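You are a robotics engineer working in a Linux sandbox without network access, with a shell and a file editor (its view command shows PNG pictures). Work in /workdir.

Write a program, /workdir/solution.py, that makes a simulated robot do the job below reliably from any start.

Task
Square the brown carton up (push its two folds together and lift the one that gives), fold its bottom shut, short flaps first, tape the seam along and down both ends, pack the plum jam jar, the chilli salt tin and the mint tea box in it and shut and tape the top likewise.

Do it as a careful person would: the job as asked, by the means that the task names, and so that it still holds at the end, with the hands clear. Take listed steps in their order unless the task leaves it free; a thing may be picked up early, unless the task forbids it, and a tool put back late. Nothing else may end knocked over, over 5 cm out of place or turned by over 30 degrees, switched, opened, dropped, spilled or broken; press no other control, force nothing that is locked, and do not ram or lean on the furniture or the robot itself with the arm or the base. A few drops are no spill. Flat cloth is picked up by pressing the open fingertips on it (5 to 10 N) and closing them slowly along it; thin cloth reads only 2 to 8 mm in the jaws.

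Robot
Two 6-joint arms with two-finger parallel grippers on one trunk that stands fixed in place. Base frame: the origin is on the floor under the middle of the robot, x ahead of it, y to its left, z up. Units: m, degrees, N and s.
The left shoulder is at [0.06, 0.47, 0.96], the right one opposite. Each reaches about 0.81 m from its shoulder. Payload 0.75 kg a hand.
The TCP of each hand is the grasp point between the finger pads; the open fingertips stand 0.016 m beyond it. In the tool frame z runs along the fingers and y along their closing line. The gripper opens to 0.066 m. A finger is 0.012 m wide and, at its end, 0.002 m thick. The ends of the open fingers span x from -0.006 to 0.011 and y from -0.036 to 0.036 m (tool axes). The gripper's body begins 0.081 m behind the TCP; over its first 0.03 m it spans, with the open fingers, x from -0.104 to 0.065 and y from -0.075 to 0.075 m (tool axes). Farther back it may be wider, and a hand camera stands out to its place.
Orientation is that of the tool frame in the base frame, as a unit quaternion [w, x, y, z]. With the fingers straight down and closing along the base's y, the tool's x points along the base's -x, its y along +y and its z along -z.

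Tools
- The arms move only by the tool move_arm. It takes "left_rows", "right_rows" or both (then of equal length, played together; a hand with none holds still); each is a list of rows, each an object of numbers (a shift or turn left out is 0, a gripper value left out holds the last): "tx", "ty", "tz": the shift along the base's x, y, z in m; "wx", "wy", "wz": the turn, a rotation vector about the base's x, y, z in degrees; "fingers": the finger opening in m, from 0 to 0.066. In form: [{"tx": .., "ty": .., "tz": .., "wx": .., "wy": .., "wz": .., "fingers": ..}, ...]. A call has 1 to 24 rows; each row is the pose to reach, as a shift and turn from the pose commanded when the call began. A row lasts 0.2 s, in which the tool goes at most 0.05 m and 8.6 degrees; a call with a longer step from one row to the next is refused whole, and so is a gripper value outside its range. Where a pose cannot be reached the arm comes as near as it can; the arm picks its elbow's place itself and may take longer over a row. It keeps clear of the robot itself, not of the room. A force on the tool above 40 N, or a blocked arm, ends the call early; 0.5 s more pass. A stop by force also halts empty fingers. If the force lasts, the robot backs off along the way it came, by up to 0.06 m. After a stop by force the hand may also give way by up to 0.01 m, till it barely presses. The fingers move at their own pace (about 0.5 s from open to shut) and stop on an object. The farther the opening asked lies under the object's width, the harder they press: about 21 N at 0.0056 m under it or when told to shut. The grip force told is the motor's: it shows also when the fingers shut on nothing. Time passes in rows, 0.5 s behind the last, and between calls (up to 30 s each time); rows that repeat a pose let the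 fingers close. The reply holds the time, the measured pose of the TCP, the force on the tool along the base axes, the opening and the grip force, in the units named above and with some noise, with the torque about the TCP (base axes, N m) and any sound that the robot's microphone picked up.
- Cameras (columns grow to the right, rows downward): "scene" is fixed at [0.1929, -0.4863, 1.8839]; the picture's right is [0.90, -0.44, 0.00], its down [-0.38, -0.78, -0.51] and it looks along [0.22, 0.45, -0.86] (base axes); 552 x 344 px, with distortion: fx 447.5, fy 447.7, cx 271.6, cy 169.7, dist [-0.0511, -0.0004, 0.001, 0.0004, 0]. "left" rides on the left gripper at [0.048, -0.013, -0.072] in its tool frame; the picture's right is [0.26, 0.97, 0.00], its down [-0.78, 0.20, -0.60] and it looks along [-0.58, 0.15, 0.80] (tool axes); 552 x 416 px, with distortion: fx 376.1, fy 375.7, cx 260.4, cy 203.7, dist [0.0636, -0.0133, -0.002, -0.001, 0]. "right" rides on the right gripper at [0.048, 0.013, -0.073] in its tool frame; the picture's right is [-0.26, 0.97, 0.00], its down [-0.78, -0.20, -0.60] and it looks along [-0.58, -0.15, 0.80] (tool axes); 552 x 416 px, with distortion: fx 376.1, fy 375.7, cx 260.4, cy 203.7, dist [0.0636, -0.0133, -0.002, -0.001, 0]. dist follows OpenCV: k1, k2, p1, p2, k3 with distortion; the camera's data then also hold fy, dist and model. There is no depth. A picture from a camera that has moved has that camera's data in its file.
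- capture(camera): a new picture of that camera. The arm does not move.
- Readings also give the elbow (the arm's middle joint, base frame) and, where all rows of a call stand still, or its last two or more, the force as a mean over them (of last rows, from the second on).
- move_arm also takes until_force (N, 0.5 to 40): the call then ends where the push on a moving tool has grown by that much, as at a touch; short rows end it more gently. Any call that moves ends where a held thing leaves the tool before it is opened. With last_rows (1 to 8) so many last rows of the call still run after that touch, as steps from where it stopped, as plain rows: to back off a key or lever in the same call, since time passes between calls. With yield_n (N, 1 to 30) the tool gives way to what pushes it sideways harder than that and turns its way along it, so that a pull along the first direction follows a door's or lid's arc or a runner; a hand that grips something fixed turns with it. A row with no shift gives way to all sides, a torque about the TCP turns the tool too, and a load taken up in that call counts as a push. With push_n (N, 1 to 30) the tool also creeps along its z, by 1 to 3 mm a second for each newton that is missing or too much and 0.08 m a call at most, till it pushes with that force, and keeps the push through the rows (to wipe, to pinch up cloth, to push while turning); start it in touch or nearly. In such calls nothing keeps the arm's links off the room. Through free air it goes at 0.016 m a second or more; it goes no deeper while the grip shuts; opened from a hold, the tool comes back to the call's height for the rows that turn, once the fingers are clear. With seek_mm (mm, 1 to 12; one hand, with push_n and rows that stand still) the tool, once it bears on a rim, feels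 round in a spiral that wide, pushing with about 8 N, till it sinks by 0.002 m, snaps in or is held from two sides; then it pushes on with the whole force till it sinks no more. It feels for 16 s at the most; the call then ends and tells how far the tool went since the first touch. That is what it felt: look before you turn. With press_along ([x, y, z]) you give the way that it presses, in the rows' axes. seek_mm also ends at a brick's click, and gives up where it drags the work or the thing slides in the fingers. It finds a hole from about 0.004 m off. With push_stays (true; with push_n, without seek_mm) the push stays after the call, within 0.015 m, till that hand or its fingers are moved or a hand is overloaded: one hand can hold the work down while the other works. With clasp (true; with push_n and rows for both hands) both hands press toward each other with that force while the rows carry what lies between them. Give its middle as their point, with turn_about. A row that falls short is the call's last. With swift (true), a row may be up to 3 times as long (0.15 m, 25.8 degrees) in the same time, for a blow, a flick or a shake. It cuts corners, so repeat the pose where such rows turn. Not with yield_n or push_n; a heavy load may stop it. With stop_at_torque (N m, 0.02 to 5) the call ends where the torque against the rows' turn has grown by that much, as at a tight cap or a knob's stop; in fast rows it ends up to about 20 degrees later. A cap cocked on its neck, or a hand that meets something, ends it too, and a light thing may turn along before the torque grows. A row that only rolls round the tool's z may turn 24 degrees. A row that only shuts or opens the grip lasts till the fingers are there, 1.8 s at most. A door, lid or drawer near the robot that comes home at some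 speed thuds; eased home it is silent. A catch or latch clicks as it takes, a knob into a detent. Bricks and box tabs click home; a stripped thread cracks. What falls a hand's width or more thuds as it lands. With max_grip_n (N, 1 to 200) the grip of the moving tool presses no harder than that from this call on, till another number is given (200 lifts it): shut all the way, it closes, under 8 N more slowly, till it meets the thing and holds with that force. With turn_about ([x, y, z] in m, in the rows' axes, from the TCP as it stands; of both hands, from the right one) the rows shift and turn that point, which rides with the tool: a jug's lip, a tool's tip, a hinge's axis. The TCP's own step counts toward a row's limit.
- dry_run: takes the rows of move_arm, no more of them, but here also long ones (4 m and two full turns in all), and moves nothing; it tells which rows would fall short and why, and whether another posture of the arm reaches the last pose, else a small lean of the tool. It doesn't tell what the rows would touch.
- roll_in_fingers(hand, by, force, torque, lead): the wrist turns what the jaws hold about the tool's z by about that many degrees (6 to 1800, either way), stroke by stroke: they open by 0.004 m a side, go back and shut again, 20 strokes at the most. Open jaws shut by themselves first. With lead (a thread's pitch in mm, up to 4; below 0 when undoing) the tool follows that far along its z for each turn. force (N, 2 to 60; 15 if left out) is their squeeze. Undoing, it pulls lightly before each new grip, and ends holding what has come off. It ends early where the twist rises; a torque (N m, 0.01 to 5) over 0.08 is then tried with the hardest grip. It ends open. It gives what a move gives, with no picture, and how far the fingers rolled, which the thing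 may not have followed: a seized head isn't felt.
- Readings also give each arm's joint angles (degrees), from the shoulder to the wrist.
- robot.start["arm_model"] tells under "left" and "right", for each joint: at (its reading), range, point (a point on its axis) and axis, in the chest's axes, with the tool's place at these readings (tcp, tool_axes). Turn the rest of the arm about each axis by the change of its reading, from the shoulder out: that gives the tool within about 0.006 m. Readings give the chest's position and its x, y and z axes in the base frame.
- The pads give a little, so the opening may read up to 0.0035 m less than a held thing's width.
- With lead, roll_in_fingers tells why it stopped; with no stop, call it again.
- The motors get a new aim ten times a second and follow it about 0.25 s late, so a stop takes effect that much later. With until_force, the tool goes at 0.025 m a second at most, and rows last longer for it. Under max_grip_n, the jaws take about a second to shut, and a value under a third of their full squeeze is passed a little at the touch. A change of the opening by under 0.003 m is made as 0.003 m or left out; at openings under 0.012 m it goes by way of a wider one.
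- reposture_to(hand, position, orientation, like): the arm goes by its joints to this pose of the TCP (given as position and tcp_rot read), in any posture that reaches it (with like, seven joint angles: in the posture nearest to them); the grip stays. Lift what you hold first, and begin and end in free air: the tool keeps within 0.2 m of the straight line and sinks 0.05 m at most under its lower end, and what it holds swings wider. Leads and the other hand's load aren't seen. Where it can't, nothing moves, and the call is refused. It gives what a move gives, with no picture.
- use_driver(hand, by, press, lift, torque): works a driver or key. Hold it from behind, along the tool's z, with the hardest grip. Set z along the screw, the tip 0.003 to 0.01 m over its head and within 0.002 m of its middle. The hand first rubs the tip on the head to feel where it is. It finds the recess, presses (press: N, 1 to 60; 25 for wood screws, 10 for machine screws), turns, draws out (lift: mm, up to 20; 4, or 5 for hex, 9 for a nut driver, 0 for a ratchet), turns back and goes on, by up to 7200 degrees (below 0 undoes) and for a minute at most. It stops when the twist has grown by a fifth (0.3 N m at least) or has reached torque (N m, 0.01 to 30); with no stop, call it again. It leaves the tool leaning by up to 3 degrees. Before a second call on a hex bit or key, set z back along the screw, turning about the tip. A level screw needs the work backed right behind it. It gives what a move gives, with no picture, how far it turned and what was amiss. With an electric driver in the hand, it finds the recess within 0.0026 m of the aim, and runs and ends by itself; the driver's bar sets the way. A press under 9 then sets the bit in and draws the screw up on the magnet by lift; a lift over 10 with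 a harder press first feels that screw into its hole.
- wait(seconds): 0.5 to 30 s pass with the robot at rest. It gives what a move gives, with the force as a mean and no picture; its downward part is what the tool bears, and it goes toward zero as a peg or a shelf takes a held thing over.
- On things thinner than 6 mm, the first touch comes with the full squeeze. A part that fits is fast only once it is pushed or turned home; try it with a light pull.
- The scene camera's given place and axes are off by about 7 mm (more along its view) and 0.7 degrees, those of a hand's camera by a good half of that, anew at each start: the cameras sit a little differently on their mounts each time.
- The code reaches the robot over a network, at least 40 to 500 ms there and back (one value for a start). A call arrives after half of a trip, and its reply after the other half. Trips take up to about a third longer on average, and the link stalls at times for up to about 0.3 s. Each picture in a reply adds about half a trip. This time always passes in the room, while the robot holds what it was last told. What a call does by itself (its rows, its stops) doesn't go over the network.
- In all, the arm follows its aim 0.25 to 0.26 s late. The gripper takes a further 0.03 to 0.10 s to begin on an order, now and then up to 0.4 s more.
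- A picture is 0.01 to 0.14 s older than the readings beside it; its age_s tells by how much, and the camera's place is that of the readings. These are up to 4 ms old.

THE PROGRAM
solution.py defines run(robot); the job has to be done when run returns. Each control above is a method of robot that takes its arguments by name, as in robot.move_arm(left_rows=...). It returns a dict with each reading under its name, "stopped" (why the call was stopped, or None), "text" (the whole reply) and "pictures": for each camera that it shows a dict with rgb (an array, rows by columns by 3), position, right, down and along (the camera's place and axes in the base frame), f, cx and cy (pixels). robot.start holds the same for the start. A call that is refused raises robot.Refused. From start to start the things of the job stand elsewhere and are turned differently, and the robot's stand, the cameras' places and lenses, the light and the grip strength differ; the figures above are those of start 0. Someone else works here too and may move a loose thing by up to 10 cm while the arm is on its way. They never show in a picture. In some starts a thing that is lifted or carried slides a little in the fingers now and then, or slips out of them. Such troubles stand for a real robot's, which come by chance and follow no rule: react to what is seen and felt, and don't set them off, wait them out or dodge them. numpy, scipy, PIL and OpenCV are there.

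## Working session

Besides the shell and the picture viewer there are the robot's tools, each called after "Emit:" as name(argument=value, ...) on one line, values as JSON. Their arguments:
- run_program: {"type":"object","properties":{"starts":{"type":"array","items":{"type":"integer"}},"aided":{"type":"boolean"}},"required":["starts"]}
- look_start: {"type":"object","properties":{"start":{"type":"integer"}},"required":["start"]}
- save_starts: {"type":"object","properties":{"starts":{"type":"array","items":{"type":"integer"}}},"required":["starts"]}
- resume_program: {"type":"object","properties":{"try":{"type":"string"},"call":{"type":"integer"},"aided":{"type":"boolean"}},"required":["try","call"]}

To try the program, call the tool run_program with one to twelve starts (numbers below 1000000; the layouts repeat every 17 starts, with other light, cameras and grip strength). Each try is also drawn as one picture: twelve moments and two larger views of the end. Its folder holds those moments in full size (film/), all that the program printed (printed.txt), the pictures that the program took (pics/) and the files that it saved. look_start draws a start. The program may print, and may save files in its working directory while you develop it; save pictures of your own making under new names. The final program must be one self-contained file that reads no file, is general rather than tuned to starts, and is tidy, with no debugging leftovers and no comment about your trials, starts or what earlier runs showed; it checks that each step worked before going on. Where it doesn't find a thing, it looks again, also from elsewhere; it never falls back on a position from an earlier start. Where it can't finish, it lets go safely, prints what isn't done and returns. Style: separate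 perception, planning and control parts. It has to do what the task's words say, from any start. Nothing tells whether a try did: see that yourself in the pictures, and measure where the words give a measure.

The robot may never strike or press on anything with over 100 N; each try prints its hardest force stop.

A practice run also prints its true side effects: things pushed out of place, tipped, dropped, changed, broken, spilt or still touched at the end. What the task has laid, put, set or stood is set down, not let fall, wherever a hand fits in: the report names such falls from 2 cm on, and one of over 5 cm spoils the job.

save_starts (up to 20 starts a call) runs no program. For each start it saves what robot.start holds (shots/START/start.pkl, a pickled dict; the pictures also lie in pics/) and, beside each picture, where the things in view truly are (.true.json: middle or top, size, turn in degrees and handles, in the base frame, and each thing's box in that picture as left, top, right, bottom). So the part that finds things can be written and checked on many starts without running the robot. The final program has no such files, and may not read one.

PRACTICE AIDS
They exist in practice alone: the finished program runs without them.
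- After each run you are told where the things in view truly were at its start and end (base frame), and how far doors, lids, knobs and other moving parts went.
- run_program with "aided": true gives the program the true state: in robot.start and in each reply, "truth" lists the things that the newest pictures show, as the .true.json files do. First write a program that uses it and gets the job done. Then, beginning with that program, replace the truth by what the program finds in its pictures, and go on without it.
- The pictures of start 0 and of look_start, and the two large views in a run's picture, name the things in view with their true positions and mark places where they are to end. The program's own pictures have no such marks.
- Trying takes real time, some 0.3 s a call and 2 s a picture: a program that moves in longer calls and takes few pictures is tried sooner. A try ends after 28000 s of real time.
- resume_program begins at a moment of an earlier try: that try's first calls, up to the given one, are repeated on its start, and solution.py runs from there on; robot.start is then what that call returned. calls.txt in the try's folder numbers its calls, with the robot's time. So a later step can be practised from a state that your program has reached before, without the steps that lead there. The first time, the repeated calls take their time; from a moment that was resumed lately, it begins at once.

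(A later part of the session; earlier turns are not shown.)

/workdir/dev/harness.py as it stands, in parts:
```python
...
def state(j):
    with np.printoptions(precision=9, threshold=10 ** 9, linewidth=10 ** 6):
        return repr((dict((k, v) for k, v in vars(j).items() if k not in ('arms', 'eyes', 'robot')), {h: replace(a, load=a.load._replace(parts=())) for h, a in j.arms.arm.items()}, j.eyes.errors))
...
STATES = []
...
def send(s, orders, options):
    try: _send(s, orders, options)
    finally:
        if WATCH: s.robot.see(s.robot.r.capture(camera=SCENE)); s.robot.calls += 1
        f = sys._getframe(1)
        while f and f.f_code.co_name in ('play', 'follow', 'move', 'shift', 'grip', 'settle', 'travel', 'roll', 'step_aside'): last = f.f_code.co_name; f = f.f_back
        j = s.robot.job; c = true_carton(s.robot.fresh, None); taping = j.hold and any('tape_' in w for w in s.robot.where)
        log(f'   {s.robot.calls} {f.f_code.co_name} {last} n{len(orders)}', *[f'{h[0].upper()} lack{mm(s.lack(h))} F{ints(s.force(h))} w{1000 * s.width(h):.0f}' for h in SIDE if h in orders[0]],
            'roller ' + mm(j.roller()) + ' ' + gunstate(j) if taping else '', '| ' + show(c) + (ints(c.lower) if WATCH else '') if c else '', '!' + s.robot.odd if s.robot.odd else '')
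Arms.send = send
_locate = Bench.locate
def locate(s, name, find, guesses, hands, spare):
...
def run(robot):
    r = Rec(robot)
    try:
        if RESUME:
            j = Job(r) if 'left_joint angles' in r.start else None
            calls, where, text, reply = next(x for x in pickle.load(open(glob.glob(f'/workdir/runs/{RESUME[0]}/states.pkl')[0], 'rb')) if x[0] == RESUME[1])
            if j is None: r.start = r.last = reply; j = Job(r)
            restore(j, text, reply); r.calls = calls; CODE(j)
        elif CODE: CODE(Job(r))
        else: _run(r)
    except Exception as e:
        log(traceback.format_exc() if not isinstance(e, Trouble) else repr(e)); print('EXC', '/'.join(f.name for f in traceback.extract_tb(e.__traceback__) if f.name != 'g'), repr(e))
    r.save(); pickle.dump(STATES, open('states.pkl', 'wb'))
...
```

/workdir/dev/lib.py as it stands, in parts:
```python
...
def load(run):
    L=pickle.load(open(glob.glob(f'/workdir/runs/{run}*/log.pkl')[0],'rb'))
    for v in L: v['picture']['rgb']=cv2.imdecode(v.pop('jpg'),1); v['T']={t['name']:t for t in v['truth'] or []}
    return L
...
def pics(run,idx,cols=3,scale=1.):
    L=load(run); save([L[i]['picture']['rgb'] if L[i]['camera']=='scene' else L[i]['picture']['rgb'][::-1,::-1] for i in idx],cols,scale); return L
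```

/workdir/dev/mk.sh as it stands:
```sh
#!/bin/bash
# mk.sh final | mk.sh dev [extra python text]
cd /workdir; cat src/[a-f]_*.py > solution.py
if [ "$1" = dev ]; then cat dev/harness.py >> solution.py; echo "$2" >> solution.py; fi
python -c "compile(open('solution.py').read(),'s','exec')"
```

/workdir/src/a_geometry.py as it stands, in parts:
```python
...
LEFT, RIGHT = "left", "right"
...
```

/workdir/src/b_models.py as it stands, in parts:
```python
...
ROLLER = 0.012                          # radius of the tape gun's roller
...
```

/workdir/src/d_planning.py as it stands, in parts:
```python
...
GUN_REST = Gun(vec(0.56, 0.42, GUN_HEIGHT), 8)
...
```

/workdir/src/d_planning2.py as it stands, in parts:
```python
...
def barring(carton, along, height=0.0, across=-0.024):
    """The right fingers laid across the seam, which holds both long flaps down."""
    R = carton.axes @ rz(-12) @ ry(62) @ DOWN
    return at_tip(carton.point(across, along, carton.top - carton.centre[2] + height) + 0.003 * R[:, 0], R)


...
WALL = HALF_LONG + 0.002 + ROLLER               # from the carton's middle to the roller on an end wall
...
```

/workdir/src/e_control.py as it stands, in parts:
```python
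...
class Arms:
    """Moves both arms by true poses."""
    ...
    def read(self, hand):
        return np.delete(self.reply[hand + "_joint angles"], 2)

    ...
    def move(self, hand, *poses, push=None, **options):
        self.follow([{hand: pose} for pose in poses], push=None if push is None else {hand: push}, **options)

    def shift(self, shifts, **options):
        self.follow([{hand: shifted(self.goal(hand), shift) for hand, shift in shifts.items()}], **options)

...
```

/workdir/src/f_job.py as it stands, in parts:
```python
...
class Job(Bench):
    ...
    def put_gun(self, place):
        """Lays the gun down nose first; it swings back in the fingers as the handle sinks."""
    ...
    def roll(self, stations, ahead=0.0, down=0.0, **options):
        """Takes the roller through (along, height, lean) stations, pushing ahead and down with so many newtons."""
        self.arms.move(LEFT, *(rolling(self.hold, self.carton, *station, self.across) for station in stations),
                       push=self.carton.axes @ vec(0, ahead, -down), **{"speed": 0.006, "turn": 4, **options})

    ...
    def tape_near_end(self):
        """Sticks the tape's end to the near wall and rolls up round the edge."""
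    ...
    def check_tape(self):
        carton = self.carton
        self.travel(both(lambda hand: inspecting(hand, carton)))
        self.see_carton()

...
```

```bash
cd /workdir; ls runs | tail -12; cat runs/067*/dev.txt | cut -c1-230; tail -30 solution.py; tail -5 runs/067*/calls.txt | cut -c1-200
```

```text
062_start109
062_start110
062_start113
062_start117
063_start0
063_start4
063_start7
063_start9
064_start9
065_start9
066_start0
067_start9
> 157 t=315 tape_near_end pic 0
   158 tape_near_end travel n21 L lack[-3 0 1] F[-1 4 -8] w22 roller [150 159] TRUE [-24 163 164] lean -38 tilt 80 | [378 26 863] -47.5 bot 3 [96 95 90 89] 
   159 tape_near_end travel n15 L lack[-1 -1 -1] F[-1 8 -9] w22 roller [-160 40] TRUE [1 -164 42] lean 2 tilt 92 | [378 26 863] -47.5 bot 3 [96 95 90 89] 
> 159 t=326 tape_near_end/check_gun pic 0
  = hold -0.2059 -0.0025 53.0 share 0.03
   162 tape_near_end roll n4 L lack[-2 2 4] F[2 -8 -2] w22 roller [-133 -53] TRUE [-8 -135 -51] lean -0 tilt 89 | [377 27 863] -47.0 bot 3 [96 95 90 89] 
   163 tape_near_end settle n1 L lack[-1 -0 0] F[2 -7 -3] w22 roller [-134 -50] TRUE [-8 -138 -49] lean 1 tilt 89 | [377 27 863] -47.0 bot 3 [96 95 90 89] 
   164 tape_near_end roll n3 L lack[-3 -3 -2] F[-2 -10 -3] w22 roller [-105 -46] TRUE [-8 -120 -47] lean 1 tilt 90 | [377 27 863] -47.0 bot 3 [96 93 90 89] !rip
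   165 tape_near_end roll n7 L lack[-7 -6 -8] F[-5 4 -5] w23 roller [-97 2] TRUE [-6 -119 1] lean 2 tilt 91 | [377 27 863] -47.0 bot 3 [96 93 90 89] !rip
   166 tape_near_end roll n2 L lack[-11 -7 -8] F[-3 6 -6] w22 roller [-98 12] TRUE [-5 -113 11] lean 1 tilt 90 | [377 27 863] -47.0 bot 3 [96 93 90 89] 
   167 tape_near_end roll n4 L lack[-7 -4 -6] F[-1 6 -8] w22 roller [-113 27] TRUE [-7 -118 28] lean 1 tilt 90 | [377 27 863] -47.0 bot 3 [96 93 90 89] 
   168 tape_near_end roll n3 L lack[-10 -5 0] F[2 -8 -0] w22 roller [-85 20] TRUE [-5 -88 22] lean -2 tilt 89 | [377 27 863] -47.0 bot 3 [96 93 90 89] 
   169 tape_near_end roll n4 L lack[-4 -5 2] F[2 -6 4] w22 roller [-79 11] TRUE [-11 -81 11] lean -0 tilt 89 | [377 26 863] -47.0 bot 3 [96 93 90 90] !rip
   170 CODE shift n5 R lack[0 -0 -4] F[-0 -1 -1] w0 roller [-78 11] TRUE [-14 -78 10] lean -1 tilt 90 | [381 23 864] -47.0 bot 3 [96 93 90 90] 
   171 CODE move n6 R lack[0 0 -0] F[4 2 -1] w0 roller [-78 11] TRUE [-14 -77 10] lean -1 tilt 90 | [381 22 864] -47.0 bot 3 [96 93 90 90] 
no free way for the right arm
no free way for the right arm
   174 CODE travel n2 R lack[1 -1 1] F[4 2 -1] w0 roller [-77 11] TRUE [-14 -77 10] lean -1 tilt 90 | [381 22 864] -47.0 bot 3 [96 93 90 90] 
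   176 CODE roll n3 L lack[3 -2 1] F[-3 6 -7] w22 roller [-91 11] TRUE [-7 -91 11] lean 0 tilt 90 | [385 18 864] -47.0 bot 3 [95 93 90 90][? -0 ? 1] 
   178 CODE roll n2 L lack[-2 -4 1] F[-1 5 -0] w22 roller [-92 11] TRUE [-2 -92 11] lean 0 tilt 90 | [385 18 864] -47.0 bot 3 [95 ? 90 90][? ? ? 1] !rip
   180 CODE roll n8 L lack[2 -2 1] F[2 -5 5] w22 roller [-53 11] TRUE [-5 -51 11] lean 4 tilt 90 | [386 17 864] -47.3 bot 3 [95 93 90 90][? ? ? 1] !rip
   182 CODE roll n9 L lack[3 -2 1] F[2 -1 1] w22 roller [-1 11] TRUE [-5 -0 11] lean 10 tilt 90 | [386 17 864] -47.3 bot 3 [95 93 90 90][? -0 ? 1] !rip
   184 CODE roll n8 L lack[6 1 1] F[-2 1 3] w22 roller [34 11] TRUE [-7 33 11] lean 16 tilt 90 | [385 18 864] -47.0 bot 3 [95 93 90 90][? -0 ? 1] !rip
   186 CODE roll n9 L lack[3 0 1] F[-4 2 1] w22 roller [80 10] TRUE [-5 78 10] lean 23 tilt 90 | [385 18 864] -47.0 bot 3 [95 93 90 90][? -0 ? 1] !rip, rip
   188 CODE move n4 R lack[1 -0 -0] F[-2 -2 -0] w0 roller [80 11] TRUE [-5 78 10] lean 23 tilt 90 | [385 18 864] -47.0 bot 3 [94 93 90 90][? -0 ? 1] 
   190 CODE move n5 R lack[0 2 -0] F[-0 1 19] w0 roller [79 10] TRUE [-5 78 10] lean 23 tilt 90 | [385 18 864] -47.0 bot 3 [94 93 90 90][? -0 ? 1] 
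   192 CODE roll n7 L lack[4 1 1] F[-6 2 0] w22 roller [98 10] TRUE [-5 97 11] lean 27 tilt 90 | [385 18 864] -47.0 bot 3 [94 93 90 90][? -0 ? 1] !rip
   194 CODE roll n7 L lack[1 -1 6] F[-6 2 -6] w22 roller [116 5] TRUE [-4 114 6] lean 34 tilt 89 | [385 18 864] -47.0 bot 3 [94 93 90 90][? -0 ? 1] 
   196 CODE roll n7 L lack[2 0 -1] F[-6 1 -6] w22 roller [121 6] TRUE [-2 120 7] lean 42 tilt 90 | [385 18 864] -47.0 bot 3 [94 93 90 90][? -0 ? 1] 
   198 CODE roll n13 L lack[2 2 -5] F[-7 2 -6] w22 roller [122 -11] TRUE [2 121 -11] lean 56 tilt 91 | [385 18 864] -47.0 bot 3 [94 93 90 90][? -0 ? 1] 
   200 CODE roll n2 L lack[2 2 -3] F[10 1 -4] w23 roller [112 -11] TRUE [3 122 -24] lean 53 tilt 90 | [385 18 864] -47.0 bot 3 [94 93 90 90][? -0 ? 1] 
   202 CODE roll n3 L lack[3 3 -4] F[6 1 -2] w23 roller [110 -24] TRUE [6 122 -39] lean 53 tilt 90 | [385 18 864] -47.0 bot 3 [94 93 90 90][? -0 ? 1] 
   204 CODE roll n3 L lack[3 4 -10] F[3 2 -2] w23 roller [110 -36] TRUE [4 120 -50] lean 53 tilt 90 | [385 18 864] -47.0 bot 3 [94 93 90 90][? -0 ? 1] 
   206 CODE roll n4 L lack[3 5 -5] F[8 -0 -4] w23 roller [108 -41] TRUE [5 120 -54] lean 47 tilt 90 | [385 18 864] -47.0 bot 3 [94 93 90 90][? -0 ? 1] 
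   208 CODE roll n4 L lack[2 3 -4] F[8 1 -3] w23 roller [108 -41] TRUE [9 121 -53] lean 41 tilt 90 | [385 18 864] -47.0 bot 3 [94 93 90 90][? -0 ? 1] !snap
   210 CODE roll n3 L lack[0 1 -2] F[1 0 -6] w23 roller [144 -45] TRUE [9 157 -53] lean 31 tilt 91 | [385 18 864] -47.0 bot 3 [94 93 90 90][? -0 ? 1] 
   212 CODE roll n7 L lack[3 -0 -6] F[-7 1 -8] w23 roller [159 47] TRUE [8 173 41] lean 26 tilt 92 | [385 18 864] -47.0 bot 3 [94 93 90 90][? -0 ? 1] 
   213 CODE shift n5 R lack[1 1 -0] F[0 -0 -2] w0 roller [158 47] TRUE [6 173 41] lean 26 tilt 92 | [385 18 864] -47.0 bot 3 [94 93 90 90] 
   214 CODE shift n2 R lack[2 -0 0] F[-1 -0 -1] w0 roller [158 47] TRUE [6 173 41] lean 26 tilt 92 | [385 18 864] -47.0 bot 3 [94 93 90 90] 
> 214 t=403 put_gun pic 4
   215 put_gun travel n21 L lack[-2 0 1] F[4 -2 -3] w23  | [385 18 864] -47.0 bot 3 [94 93 90 90] 
   216 put_gun travel n14 L lack[-3 1 -0] F[2 -2 -5] w23  | [385 18 864] -47.0 bot 3 [94 93 90 90] 
   217 put_gun move n2 L lack[-1 1 1] F[0 0 -2] w23  | [385 18 864] -47.0 bot 3 [94 93 90 90] 
   218 put_gun settle n1 L lack[-0 0 -0] F[4 -0 -4] w23  | [385 18 864] -47.0 bot 3 [94 93 90 90] 
   219 put_gun move n8 L lack[-3 1 -2] F[-0 -0 0] w22  | [385 18 864] -47.0 bot 3 [94 93 90 90] 
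   220 put_gun move n9 L lack[-1 1 -2] F[-4 1 10] w22  | [385 18 864] -47.0 bot 3 [94 93 90 90] 
   221 put_gun move n1 L lack[-2 1 -2] F[-2 0 10] w22  | [385 18 864] -47.0 bot 3 [94 93 90 90] 
   222 put_gun grip n1 L lack[1 1 0] F[0 0 0] w50  | [385 18 864] -47.0 bot 3 [94 93 90 90] 
   223 put_gun shift n5 L lack[0 1 -2] F[0 0 -1] w50  | [385 18 864] -47.0 bot 3 [94 93 90 90] 
   224 put_gun move n2 L lack[2 0 -1] F[0 0 -1] w50  | [385 18 864] -47.0 bot 3 [94 93 90 90] 
  = tape gun pics 4.. shares [0.81] cpu 0.3 found [564 419 769] 8.3 true [569 422 769] 9.0 
> 226 t=426 check_tape pic 6
   227 check_tape travel n21 L lack[-0 -1 2] F[-3 3 -1] w66 R lack[-1 1 -0] F[2 1 -0] w66  | [385 18 864] -47.0 bot 3 [94 93 90 90] 
  = carton pics 6.. shares [0.54, 0.54] cpu 2.0 found [382 16 864] -47.7 bot 2 [90 90 90 90] true [386 17 864] -47.7 bot 3 [94 93 90 90] 
    arms.shift({RIGHT: 0.008 * Z})
    arms.move(RIGHT, barring(carton, -0.02, 0.04, 0.035), barring(carton, -0.055, 0.045, 0.06), speed=0.02)
    j.eyes.view(RIGHT); j.eyes.view(LEFT)
    for yaw,pitch,d in ((160,-10,.2),(120,-15,.24)):
        try:
            j.travel({RIGHT: reachable(RIGHT,looking(RIGHT, carton.point(0,-.09,.06), carton.axes@rz(yaw)@ry(pitch)@DOWN, d))}); j.eyes.view(RIGHT)
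        except Trouble as e: log(e)
    j.travel({RIGHT:barring(carton, -0.07, 0.06, 0.07)})
    WATCH=True; j.across=.016
    j.roll([(-.088, ROLLER, 0)], 0, 3); j.roll([(-.095, ROLLER, 0)], 0, 8)
    for a in (-.05,0,.04,.08):
        j.roll([(a, ROLLER, np.interp(a,[-.088,0,.075,.1],[0,10,22,28]))], 0, 8, speed=0.008)
    arms.move(RIGHT, barring(carton, -0.055, 0.02,-.012), speed=0.025)
    arms.move(RIGHT, barring(carton, -0.055,0,-.012), speed=0.008, push=-13 * Z)
    j.roll([(0.1, ROLLER, 28)], 0, 7)
    j.roll([(0.112, ROLLER, 35)], 0, 4)
    j.roll([(0.122, 0.006, 43)], 0, 2)
    j.roll([(0.126, -0.006, 50),(0.126, -0.018, 56)], 0, 1)
    j.roll([(WALL, -0.02, 56)], -4.5, 1.5)
    j.roll([(WALL, -0.035, 56)], -4.5, 1.5)
    j.roll([(WALL, -0.052, 56)], -4.5, 1.5)
    arms.heard=''
    for lean in (50, 44, 37, 30, 22):
        if "snap" in arms.heard: break
        j.roll([(WALL, -0.052, lean)], -3.5,1, turn=3)
    j.roll([(0.15, -0.05, 35)], speed=0.008)
    j.roll([(0.165, 0.04, 30)], speed=0.015)
    WATCH=False
    arms.shift({RIGHT: 0.008 * Z}); arms.shift({RIGHT: 0.06 * Z}); arms.robot.where.pop()
    j.put_gun(GUN_REST); j.check_tape()
226 426.6 s capture
227 432.8 s move_arm
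228 433.2 s capture
229 433.9 s capture
230 434.6 s capture
```

```bash
cd /workdir; ls runs/060*; ls runs | head -80 | tr '\n' ' '; f=$(ls -d runs/060*|head -1); awk '/@guarded/{p=1} p' $f/solution.py | head -90; cut -c1-220 $f/printed.txt | tail -60
```

```text
calls.txt
film
film.png
log.pkl
pics
printed.txt
solution.py
002_start1 003_start0 004_start0 005_start3 006_start3 007_start3 008_start3 009_start3 010_start3 011_start9 012_start9 013_start9 014_start9 015_start9 016_start9 017_start9 018_start9 019_start9 020_start9 021_start9 022_start9 023_start9 024_start9 025_start9 026_start9 027_start9 028_start9 029_start9 030_start9 031_start9 032_start9 033_start9 034_start9 035_start9 036_start9 037_start9 038_start9 039_start9 040_start9 041_start9 042_start9 043_start9 044_start9 045_start9 046_start9 047_start9 048_start9 049_start9 050_start9 051_start9 052_start9 053_start9 054_start9 055_start9 056_start9 057_start9 058_start9 059_start9 060_start9 061_start9 062_start102 062_start105 062_start109 062_start110 062_start113 062_start117 063_start0 063_start4 063_start7 063_start9 064_start9 065_start9 066_start0 067_start9 @guarded
def run(robot,S):
    global INP,INR
    b=S['b']=Bot(robot,DQ9,'059_start9'); b.f={L:0,R:0}
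    INP=V(-.1991,.0316,-.0052); INR=Ry(-51.3)@DOWN@Rz(180); b.at[L]=INR.T@-INP
    c=V(.376,.0325,.841); A=Rz(-39.5); W=lambda *a:c+A@V(*a); s=A[:,1]; n=A[:,0]
    def G(pts,**k): gunpath(b,[(W(0,l,z),lam) for l,z,lam in pts],s,**k)
    def tell(t): b.cap(); print(t,gunstate(b,c,A),'read',rollerread(b,c,A),flaps(b,'top')[:9],b.truth['brown carton']['centre'][:2])
    G([(-.1205,.002,0)],speed=.005,F={L:3*s+2*Z}); G([(-.1205,.021,0)],speed=.005,F={L:2*Z}); G([(-.098,.019,0)],speed=.005,F={L:2*s}); tell('corner')
    G([(-.095,.0115,0),(-.088,.0115,0)],speed=.005,F={L:2*s-8*Z}); tell('top')
    if type(robot).__name__!='Mock' and rollerread(b,c,A)[1]<-104: return
    b.by(R,V(0,0,.01)); b.by(R,A@V(.05,0,.04),speed=.012); b.by(R,A@V(.03,-.04,.01))
    G([(0,.0115,10)],speed=.008,F={L:2*s-8*Z}); tell('top'); G([(.08,.0115,22)],speed=.008,F={L:2*s-8*Z}); tell('top')
    RB=A@Rx(33)@Ry(15)@DOWN; back=lambda g,z=-.025:(tip(W(0,-.109-g,z),RB),RB,0)
    b.go(R,W(.09,-.12,.07),A@Rx(18)@Ry(35)@DOWN,0); b.go(R,*back(.025,.04)); b.go(R,*back(.014)); b.settle(R); b.go(R,*back(0.002),speed=.006)
    G([(.1,.0115,42)],speed=.005,turn=4,F={L:2*s-7*Z}); tell('end')
    G([(.112,.0115,48)],speed=.005,turn=4,F={L:2*s-5*Z}); G([(.123,.004,52)],speed=.005,turn=4,F={L:2*s-3*Z}); tell('corner')
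    b.path({L:[GT(W(0,.1215,-.012),gunR(s,56))],R:[back(0)]},speed=.005,turn=4,F={L:-3*Z,R:1*s}); tell('over')
    b.path({L:[GT(W(0,.1205,-.014),gunR(s,56))],R:[back(0)]},speed=.005,F={L:-2*Z-6*s,R:6*s})
    b.path({L:[GT(W(0,.1205,-.055),gunR(s,56))],R:[back(0)]},speed=.006,F={L:-2*Z-6*s,R:6*s}); tell('wall')
    for lam in (45,36,28,20,12):
        G([(.1205,-.058,lam)],turn=3,F={L:-3*s}); tell('cut%d'%lam)
        if 'snap' in b.log[-2]['text']: break
    b.path({L:[GT(W(0,.15,-.06),gunR(s,30))],R:[back(.02)]},speed=.008); tell('away')
    G([(.17,.03,30)],speed=.012); tell('up')
corner roller [-86.  11.] n 5/2 lean -1 F [ 6. -4. -2.] w 21.8 read [  6. -82.  22.] b:90 f:89 [0.438, -0.014]
   ! 633.1 ['heard: rip']
top roller [-80.  10.] n 1/-4 lean -1 F [ 4. -4.  6.] w 21.8 read [  0. -83.  20.] b:90 f:90 [0.438, -0.014]
   ! 642.8 ['heard: rip, rip, rip']
top roller [ 9. 11.] n 1/-4 lean 8 F [ 3. -2.  7.] w 21.8 read [ 2. 10. 21.] b:90 f:90 [0.438, -0.014]
   ! 647.6 ['heard: rip, rip, rip']
top roller [77. 11.] n 2/-1 lean 23 F [-2. -2.  8.] w 22.1 read [ 3. 90. 17.] b:90 f:90 [0.438, -0.014]
   ! 659.3 ['heard: rip']
end roller [92. 11.] n 0/-1 lean 45 F [-3. -3.  3.] w 22.7 read [  0. 114.   9.] b:90 f:90 [0.438, -0.014]
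corner roller [128. -11.] n 1/-1 lean 49 F [-4. -3. -3.] w 22.0 read [ -1. 136.  -3.] b:90 f:90 [0.438, -0.013]
over roller [123. -21.] n 3/-1 lean 53 F [-0. -0. -3.] w 22.0 read [  2. 130. -12.] b:90 f:90 [0.439, -0.012]
   ! 669.1 ['heard: rip']
   ! 671.5 ['heard: rip, snap, rip']
wall roller [127. -68.] n 1/0 lean 50 F [ 1.  6. -2.] w 23.9 read [  3. 117. -41.] b:90 f:90 [0.44, -0.011]
   ! 673.9 ['heard: snap']
cut45 roller [130. -67.] n 4/2 lean 40 F [ 4.  5. -6.] w 23.9 read [  7. 115. -42.] b:90 f:90 [0.441, -0.01]
away roller [165. -72.] n 3/2 lean 24 F [ 5.  1. -6.] w 23.9 read [  5. 145. -53.] b:90 f:90 [0.441, -0.01]
up roller [172.  20.] n 5/-2 lean 26 F [-0.  1. -6.] w 22.9 read [  3. 163.  36.] b:90 f:90 [0.441, -0.01]
```

```bash
cd /workdir; ls runs/060*/pics | tail -5; ls runs/061*/pics | head; ls runs/061*/film; ls runs/067*/pics; cat > tmp/a.py <<'E'
exec(open('/workdir/dev/lib.py').read())
L=load('067'); print([(i,v['camera'],v['where']) for i,v in enumerate(L)])
pics('067',[2,7,8],3,1.0)
E
python tmp/a.py
```

```text
448_scene.png
450_scene.json
450_scene.png
452_scene.json
452_scene.png
455_scene.json
455_scene.png
456_left.json
456_left.png
457_scene.json
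457_scene.png
469_scene.json
469_scene.png
473_scene.json
473_scene.png
00_625s.png
01_659s.png
02_659s.png
03_680s.png
04_680s.png
05_681s.png
06_681s.png
07_705s.png
08_705s.png
09_710s.png
10_710s.png
11_715s.png
189_left.json
189_left.png
192_scene.json
192_scene.png
193_left.json
193_left.png
205_right.json
205_right.png
206_left.json
206_left.png
209_scene.json
209_scene.png
211_scene.json
211_scene.png
213_scene.json
213_scene.png
215_scene.json
215_scene.png
217_scene.json
217_scene.png
219_scene.json
219_scene.png
221_scene.json
221_scene.png
223_scene.json
223_scene.png
225_scene.json
225_scene.png
227_scene.json
227_scene.png
229_scene.json
229_scene.png
231_scene.json
231_scene.png
233_scene.json
233_scene.png
235_scene.json
235_scene.png
237_scene.json
237_scene.png
239_scene.json
239_scene.png
241_scene.json
241_scene.png
243_scene.json
243_scene.png
245_scene.json
245_scene.png
259_scene.json
259_scene.png
260_left.json
260_left.png
262_scene.json
262_scene.png
263_left.json
263_left.png
264_right.json
264_right.png
[(0, 'scene', 'tape_near_end/check_gun'), (1, 'left', 'tape_near_end/check_gun'), (2, 'right', 'tape_'), (3, 'left', 'tape_'), (4, 'scene', 'put_gun'), (5, 'left', 'put_gun'), (6, 'scene', 'check_tape'), (7, 'left', 'check_tape'), (8, 'right', 'check_tape')]
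```

View /workdir/tmp/m.png

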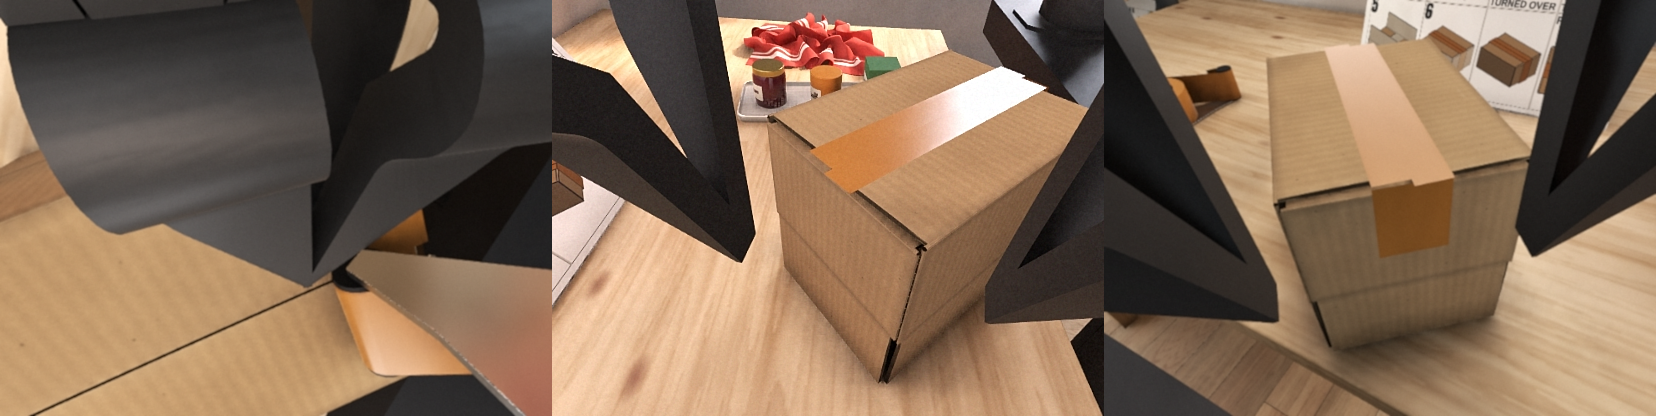

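```bash
cd /workdir; python - <<'E'
s=open('dev/harness.py').read()
s=s.replace("""'!' + s.robot.odd if s.robot.odd else '')
Arms.send""","""'!' + s.robot.odd if s.robot.odd else '')
        STATES.append((s.robot.calls, '.', state(j), {a: b for a, b in s.reply.items() if a not in ('pictures', 'truth')}))
Arms.send""")
s=s.replace("""next(x for x in pickle.load(open(glob.glob(f'/workdir/runs/{RESUME[0]}/states.pkl')[0], 'rb')) if x[0] == RESUME[1])""","""[x for x in pickle.load(open(glob.glob(f'/workdir/runs/{RESUME[0]}/states.pkl')[0], 'rb')) if x[0] == RESUME[1]][-1]""")
open('dev/harness.py','w').write(s)
E
cat > tmp/x.py <<'E'
RESUME=('063_start9',157)
def CODE(j):
    global WATCH
    arms=j.arms; carton=j.carton; j.across=0.006
    j.tape_near_end(); arms.robot.where.append('tape_')
    arms.shift({RIGHT: 0.008 * Z})
    arms.move(RIGHT, barring(carton, -0.02, 0.04, 0.035), barring(carton, -0.055, 0.045, 0.06), speed=0.02)
    WATCH=True; j.across=.016
    j.roll([(-.088, ROLLER, 0)], 0, 3); j.roll([(-.095, ROLLER, 0)], 0, 8)
    j.roll([(0, ROLLER, 10),(.075,ROLLER,22),(.09,ROLLER,28)], 0, 8, speed=0.008)
    arms.move(RIGHT, barring(carton, -0.025, 0.02,-.012), speed=0.025)
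    arms.move(RIGHT, barring(carton, -0.025,0,-.012), speed=0.008, push=-13 * Z)
    j.roll([(0.102, ROLLER, 35)], 0, 7)
    j.roll([(0.112, ROLLER, 42)], 0, 4)
    j.roll([(0.122, 0.006, 50)], 0, 2)
    j.roll([(0.126, -0.006, 56),(0.126, -0.012, 60)], 0, 1)
    j.roll([(WALL, -0.012, 60)], -3, 0)
    j.roll([(WALL, -0.012, 60)], -5, 0)
    j.roll([(WALL, -0.012, 60)], -7, 0)
    j.roll([(WALL, -0.03, 60)], -7, 0)
    j.roll([(WALL, -0.05, 60)], -7, 0)
    arms.heard=''
    for lean in (52, 44, 37, 30, 22):
        if "snap" in arms.heard: break
        j.roll([(WALL, -0.052, lean)], -3.5,1, turn=3)
    j.roll([(0.15, -0.05, 35)], speed=0.008)
    j.roll([(0.165, 0.04, 30)], speed=0.015)
    WATCH=False
    arms.shift({RIGHT: 0.008 * Z}); arms.shift({RIGHT: 0.06 * Z}); arms.robot.where.pop()
    j.put_gun(GUN_REST); j.check_tape()
E
dev/mk.sh dev "$(cat tmp/x.py)"
```

```text
(no output)
```

Emit:
resume_program(try="063_start9", call=157, aided=true)

```text
start 9: the program ran to its end; ended at 438 s after 73 calls; force stops 0; side effects: none; picture: runs/068_start9/film.png
truly, at the start (base frame, m): brown carton middle [0.415, 0.07, 0.742], turned -90.0 degrees; plum jam jar middle [0.583, -0.303, 0.775], turned 97.0 degrees; brown carton inside top [0.372, 0.07, 0.818], turned -90.0 degrees; chilli salt tin middle [0.494, -0.313, 0.77], turned 97.0 degrees; mint tea box middle [0.404, -0.324, 0.777], turned 97.0 degrees; brown carton left bottom flap middle [0.332, 0.1, 0.748], turned to 0.0 degrees (shut 90.0, open 0.0); brown carton front bottom flap middle [0.328, 0.07, 0.742], turned to 0.0 degrees (shut 90.0, open 0.0); brown carton left wall middle [0.415, 0.1, 0.748], turned to 2.0 degrees (shut 90.0, open 0.0); pantry tray middle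 [0.494, -0.313, 0.746], turned 97.0 degrees; brown carton right wall middle [0.414, -0.11, 0.744], turned to 2.0 degrees (shut 90.0, open 0.0); brown carton left top flap middle [0.497, 0.1, 0.748], turned to 0.0 degrees (shut 90.0, open 0.0); brown carton front top flap middle [0.501, 0.07, 0.742], turned to 0.0 degrees (shut 90.0, open 0.0); brown carton back wall middle [0.414, -0.08, 0.751], turned to 178.0 degrees (shut 90.0, open 0.0); brown carton back bottom flap middle [0.328, -0.08, 0.751], turned to 0.0 degrees (shut 90.0, open 0.0); brown carton back top flap middle [0.501, -0.08, 0.751], turned to 0.0 degrees (shut 90.0, open 0.0); red tape gun middle [0.456, 0.35, 0.769], turned 0.0 degrees
truly, at the end (base frame, m): brown carton middle [0.332, 0.08, 0.864], turned -137.0 degrees; plum jam jar middle [0.583, -0.303, 0.775], turned 97.0 degrees; brown carton inside top [0.384, 0.023, 0.906], turned -137.0 degrees; chilli salt tin middle [0.494, -0.313, 0.77], turned 97.0 degrees; mint tea box middle [0.404, -0.324, 0.777], turned 97.0 degrees; brown carton right wall middle [0.303, -0.051, 0.864], turned to 87.4 degrees (shut 90.0, open 0.0); brown carton left bottom flap middle [0.431, 0.069, 0.905], turned to 94.2 degrees (shut 90.0, open 0.0); brown carton right bottom flap middle [0.332, -0.027, 0.906], turned to 93.2 degrees (shut 90.0, open 0.0); brown carton left wall middle [0.461, 0.093, 0.864], turned to 87.4 degrees (shut 90.0, open 0.0); brown carton front bottom flap middle [0.358, 0.052, 0.912], turned to 90.4 degrees (shut 90.0, open 0.0); brown carton back bottom flap middle [0.406, -0.01, 0.912], turned to 90.3 degrees (shut 90.0, open 0.0); brown carton right top flap middle [0.303, -0.051, 0.782], turned to -0.0 degrees (shut 90.0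, open 0.0); brown carton left top flap middle [0.461, 0.093, 0.782], turned to 0.0 degrees (shut 90.0, open 0.0); brown carton back wall middle [0.431, -0.038, 0.864], turned to 92.6 degrees (shut 90.0, open 0.0); brown carton front top flap middle [0.333, 0.079, 0.778], turned to 2.0 degrees (shut 90.0, open 0.0); brown carton back top flap middle [0.431, -0.037, 0.778], turned to 1.4 degrees (shut 90.0, open 0.0)
truly, parts that move: brown carton left bottom flap turns from 90 (shut) to 0 (open) degrees: 0 at the start, 0 to 95.9 on the way, 94.2 at the end; brown carton front bottom flap turns from 90 (shut) to 0 (open) degrees: 0 at the start, 0 to 90.5 on the way, 90.4 at the end; brown carton left wall turns from 90 (shut) to 0 (open) degrees: 2 at the start, 2 to 87.4 on the way, 87.4 at the end; brown carton right wall turns from 90 (shut) to 0 (open) degrees: 2 at the start, 2 to 87.4 on the way, 87.4 at the end; brown carton left top flap turns from 90 (shut) to 0 (open) degrees: 0 at the start, 0 to 0 on the way, 0 at the end; brown carton front top flap turns from 90 (shut) to 0 (open) degrees: 0 at the start, 0 to 11 on the way, 2 at the end; brown carton back wall turns from 90 (shut) to 0 (open) degrees: 178 at the start, 92.6 to 178 on the way, 92.6 at the end; brown carton back bottom flap turns from 90 (shut) to 0 (open) degrees: 0 at the start, 0 to 90.4 on the way, 90.3 at the end
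EXC run/CODE/check_tape/see_carton/locate/locate Trouble('the carton is not to be seen')
```

```bash
cd /workdir; cut -c1-200 runs/068*/dev.txt | head -52; tail -5 runs/068*/dev.txt | cut -c1-200; cat > tmp/a.py <<'E'
exec(open('/workdir/dev/lib.py').read())
L=load('068'); n=len(L)
pics('068',[n-2,n-1],3,1.0)
E
python tmp/a.py
```

```text
> 157 t=315 tape_near_end pic 0
   158 tape_near_end travel n21 L lack[-2 0 1] F[-1 4 -8] w22 roller [150 159] TRUE [-25 162 163] lean -38 tilt 80 | [378 26 863] -47.5 bot 3 [96 95 90 89] 
   159 tape_near_end travel n15 L lack[-1 -2 -7] F[0 -0 -2] w22 roller [-161 47] TRUE [3 -163 49] lean 2 tilt 93 | [378 26 863] -47.5 bot 3 [96 95 90 89] 
> 159 t=326 tape_near_end/check_gun pic 0
  = hold -0.2057 -0.0036 52.5 share 0.10
   162 tape_near_end roll n4 L lack[-2 2 4] F[2 -8 -2] w22 roller [-133 -54] TRUE [-1 -136 -51] lean -0 tilt 89 | [377 27 863] -47.0 bot 3 [96 95 90 89] 
   163 tape_near_end settle n1 L lack[0 -0 1] F[1 -5 -4] w22 roller [-135 -51] TRUE [-4 -138 -48] lean 1 tilt 89 | [377 27 863] -47.0 bot 3 [96 95 90 89] 
   164 tape_near_end settle n1 L lack[1 -1 -2] F[-2 4 -6] w22 roller [-137 -48] TRUE [-7 -140 -46] lean 1 tilt 89 | [377 27 863] -47.0 bot 3 [96 95 90 89] 
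   165 tape_near_end settle n1 L lack[-1 -0 -3] F[-1 2 -4] w22 roller [-133 -47] TRUE [-2 -135 -44] lean 0 tilt 90 | [377 27 863] -47.0 bot 3 [96 94 90 89] 
   166 tape_near_end roll n3 L lack[-4 -2 0] F[-1 -9 -2] w23 roller [-103 -48] TRUE [-3 -122 -48] lean 1 tilt 90 | [377 27 863] -47.0 bot 3 [96 93 90 89] !rip
   167 tape_near_end roll n7 L lack[-6 -5 -7] F[-5 3 -5] w23 roller [-98 2] TRUE [-2 -119 -0] lean 2 tilt 90 | [377 27 863] -47.0 bot 3 [96 93 90 89] !rip
   168 tape_near_end roll n2 L lack[-15 -8 -8] F[-2 5 -6] w22 roller [-92 12] TRUE [5 -97 12] lean -3 tilt 91 | [377 27 863] -47.0 bot 3 [96 93 90 89] 
   169 tape_near_end roll n4 L lack[-6 -4 -6] F[-1 7 -9] w22 roller [-113 27] TRUE [2 -118 27] lean 1 tilt 90 | [377 27 863] -47.0 bot 3 [96 93 90 89] 
   170 tape_near_end roll n3 L lack[-10 -4 0] F[2 -8 -1] w22 roller [-86 20] TRUE [1 -89 21] lean -2 tilt 90 | [377 27 863] -47.0 bot 3 [96 93 90 89] 
   171 tape_near_end roll n4 L lack[-4 -5 2] F[1 -6 4] w22 roller [-77 11] TRUE [-5 -78 11] lean -1 tilt 89 | [377 26 863] -47.0 bot 3 [96 93 90 90] !rip
   172 CODE shift n5 R lack[1 1 -2] F[-1 0 -1] w0 roller [-77 10] TRUE [-7 -78 10] lean -1 tilt 90 | [381 23 864] -47.0 bot 3 [96 93 90 90] 
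   173 CODE move n6 R lack[0 -0 -1] F[3 3 -2] w0 roller [-76 11] TRUE [-6 -76 11] lean -2 tilt 90 | [381 22 864] -47.0 bot 3 [95 93 90 90] 
   175 CODE roll n2 L lack[1 -2 1] F[-3 6 -5] w22 roller [-87 11] TRUE [3 -88 10] lean -0 tilt 90 | [381 22 864] -47.0 bot 3 [95 93 90 90][? -0 ? ?] 
   177 CODE roll n2 L lack[-4 -4 2] F[-0 5 2] w22 roller [-91 10] TRUE [3 -88 10] lean -0 tilt 90 | [381 22 864] -47.0 bot 3 [95 93 90 90][? ? ? ?] !rip
   179 CODE roll n21 L lack[1 -2 -0] F[2 -3 2] w22 roller [22 11] TRUE [2 22 10] lean 12 tilt 90 | [381 22 864] -47.0 bot 3 [95 93 90 90][? -0 ? ?] !rip, rip, rip, rip
   181 CODE roll n16 L lack[2 1 1] F[-4 2 3] w22 roller [91 10] TRUE [1 89 11] lean 27 tilt 90 | [381 22 864] -47.0 bot 3 [95 93 90 90][? -0 ? ?] !rip, rip
   183 CODE move n4 R lack[0 0 -1] F[-3 -2 -1] w0 roller [92 10] TRUE [1 89 11] lean 27 tilt 90 | [381 22 864] -47.0 bot 3 [94 93 90 90][? -0 ? ?] 
   185 CODE move n5 R lack[1 1 1] F[0 0 18] w0 roller [92 9] TRUE [1 89 11] lean 27 tilt 90 | [381 22 864] -47.0 bot 3 [94 93 90 90][? -0 ? ?] 
   187 CODE roll n7 L lack[3 2 2] F[-6 1 0] w22 roller [102 9] TRUE [4 98 10] lean 34 tilt 90 | [381 22 864] -47.0 bot 3 [94 93 90 90][? -0 ? ?] !rip
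   189 CODE roll n6 L lack[-1 -3 5] F[-6 2 -5] w22 roller [119 4] TRUE [3 117 4] lean 40 tilt 90 | [381 22 864] -47.0 bot 3 [94 93 90 90][? -0 ? ?] 
   191 CODE roll n7 L lack[1 -0 -1] F[-7 2 -5] w22 roller [123 6] TRUE [5 122 4] lean 49 tilt 90 | [381 22 864] -47.0 bot 3 [94 93 90 90][? -0 ? ?] 
   193 CODE roll n10 L lack[2 2 -6] F[-7 0 -4] w22 roller [123 -6] TRUE [7 122 -6] lean 60 tilt 91 | [381 22 864] -47.0 bot 3 [94 93 90 90][? -0 ? ?] 
   195 CODE roll n2 L lack[0 0 -6] F[10 1 -4] w22 roller [116 -1] TRUE [10 120 -10] lean 59 tilt 91 | [381 22 864] -47.0 bot 3 [94 93 90 90][? -0 ? ?] 
   197 CODE roll n1 L lack[3 4 -7] F[10 0 -4] w23 roller [109 4] TRUE [9 120 -12] lean 57 tilt 90 | [381 22 864] -47.0 bot 3 [94 93 90 90][? -0 ? ?] 
   199 CODE roll n1 L lack[3 4 -9] F[13 3 -4] w24 roller [108 7] TRUE [4 121 -11] lean 57 tilt 92 | [382 22 864] -47.3 bot 3 [94 93 90 90][? -0 ? ?] !rip
   201 CODE roll n3 L lack[4 4 -11] F[2 4 -3] w24 roller [107 -8] TRUE [3 120 -27] lean 57 tilt 93 | [382 22 864] -47.3 bot 3 [94 93 90 90][? -0 ? ?] !rip
   203 CODE roll n4 L lack[4 4 -15] F[4 3 -2] w24 roller [107 -23] TRUE [3 120 -43] lean 57 tilt 93 | [382 22 864] -47.3 bot 3 [94 93 90 90][? -0 ? ?] !rip
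   205 CODE roll n5 L lack[5 9 -3] F[9 -1 -4] w24 roller [103 -41] TRUE [1 119 -58] lean 48 tilt 92 | [382 22 864] -47.3 bot 3 [94 93 90 90][? -0 ? ?] 
   207 CODE roll n5 L lack[5 7 -3] F[8 -0 -4] w24 roller [103 -42] TRUE [4 121 -56] lean 40 tilt 92 | [382 22 864] -47.3 bot 3 [94 93 90 90][? -0 ? ?] 
   209 CODE roll n5 L lack[3 5 -3] F[8 -1 -4] w24 roller [104 -42] TRUE [4 124 -54] lean 33 tilt 91 | [381 22 864] -47.0 bot 3 [94 93 90 90][? -0 ? ?] !snap
   211 CODE roll n3 L lack[2 3 -6] F[-6 1 -6] w24 roller [142 -42] TRUE [5 163 -52] lean 30 tilt 92 | [382 22 864] -47.3 bot 3 [94 93 90 90][? -0 ? ?] 
   213 CODE roll n7 L lack[2 -1 -5] F[-8 3 -8] w24 roller [161 46] TRUE [3 184 38] lean 23 tilt 92 | [382 22 864] -47.3 bot 3 [94 93 90 90][? -0 ? ?] 
   214 CODE shift n5 R lack[-0 1 -0] F[1 -0 -2] w0 roller [160 45] TRUE [1 184 38] lean 23 tilt 92 | [382 21 864] -47.7 bot 3 [94 93 90 90] 
   215 CODE shift n2 R lack[-0 1 0] F[-0 1 -1] w0 roller [160 46] TRUE [3 182 38] lean 24 tilt 92 | [382 21 864] -47.7 bot 3 [94 93 90 90] 
> 215 t=406 put_gun pic 2
   216 put_gun travel n21 L lack[-3 0 1] F[5 -2 -4] w23  | [382 21 864] -47.7 bot 3 [94 93 90 90] 
   217 put_gun travel n14 L lack[-2 0 -0] F[4 -1 -5] w22  | [382 21 864] -47.7 bot 3 [94 93 90 90] 
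   218 put_gun move n2 L lack[-1 -0 -0] F[1 0 -1] w22  | [382 21 864] -47.7 bot 3 [94 93 90 90] 
   219 put_gun move n8 L lack[-3 2 -1] F[-0 1 1] w22  | [382 21 864] -47.7 bot 3 [94 93 90 90] 
   220 put_gun move n9 L lack[-1 1 -1] F[-3 1 10] w22  | [382 21 864] -47.7 bot 3 [94 93 90 90] 
   221 put_gun move n1 L lack[-2 1 -2] F[-6 0 13] w22  | [382 21 864] -47.7 bot 3 [94 93 90 90] 
   222 put_gun grip n1 L lack[1 0 2] F[1 -0 1] w50  | [382 21 864] -47.7 bot 3 [94 93 90 90] 
   223 put_gun shift n5 L lack[-1 0 -1] F[-1 -0 -2] w50  | [382 21 864] -47.7 bot 3 [94 93 90 90] 
   224 put_gun move n2 L lack[-0 -0 0] F[-1 -0 -2] w50  | [382 21 864] -47.7 bot 3 [94 93 90 90] 
  = tape gun pics 2.. shares [0.81] cpu 0.4 found [564 418 769] 8.1 true [568 420 769] 8.0 
> 226 t=428 check_tape pic 4
   227 check_tape travel n21 L lack[-0 -2 2] F[-4 2 -1] w66 R lack[-1 1 -0] F[1 2 1] w66  | [382 21 864] -47.7 bot 3 [94 93 90 90] 
> 226 t=428 check_tape pic 4
   227 check_tape travel n21 L lack[-0 -2 2] F[-4 2 -1] w66 R lack[-1 1 -0] F[1 2 1] w66  | [382 21 864] -47.7 bot 3 [94 93 90 90] 
  = carton pics 4.. shares [0.49, 0.49] NOT FOUND
TROUBLE check_tape the carton is not to be seen
Trouble('the carton is not to be seen')
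```

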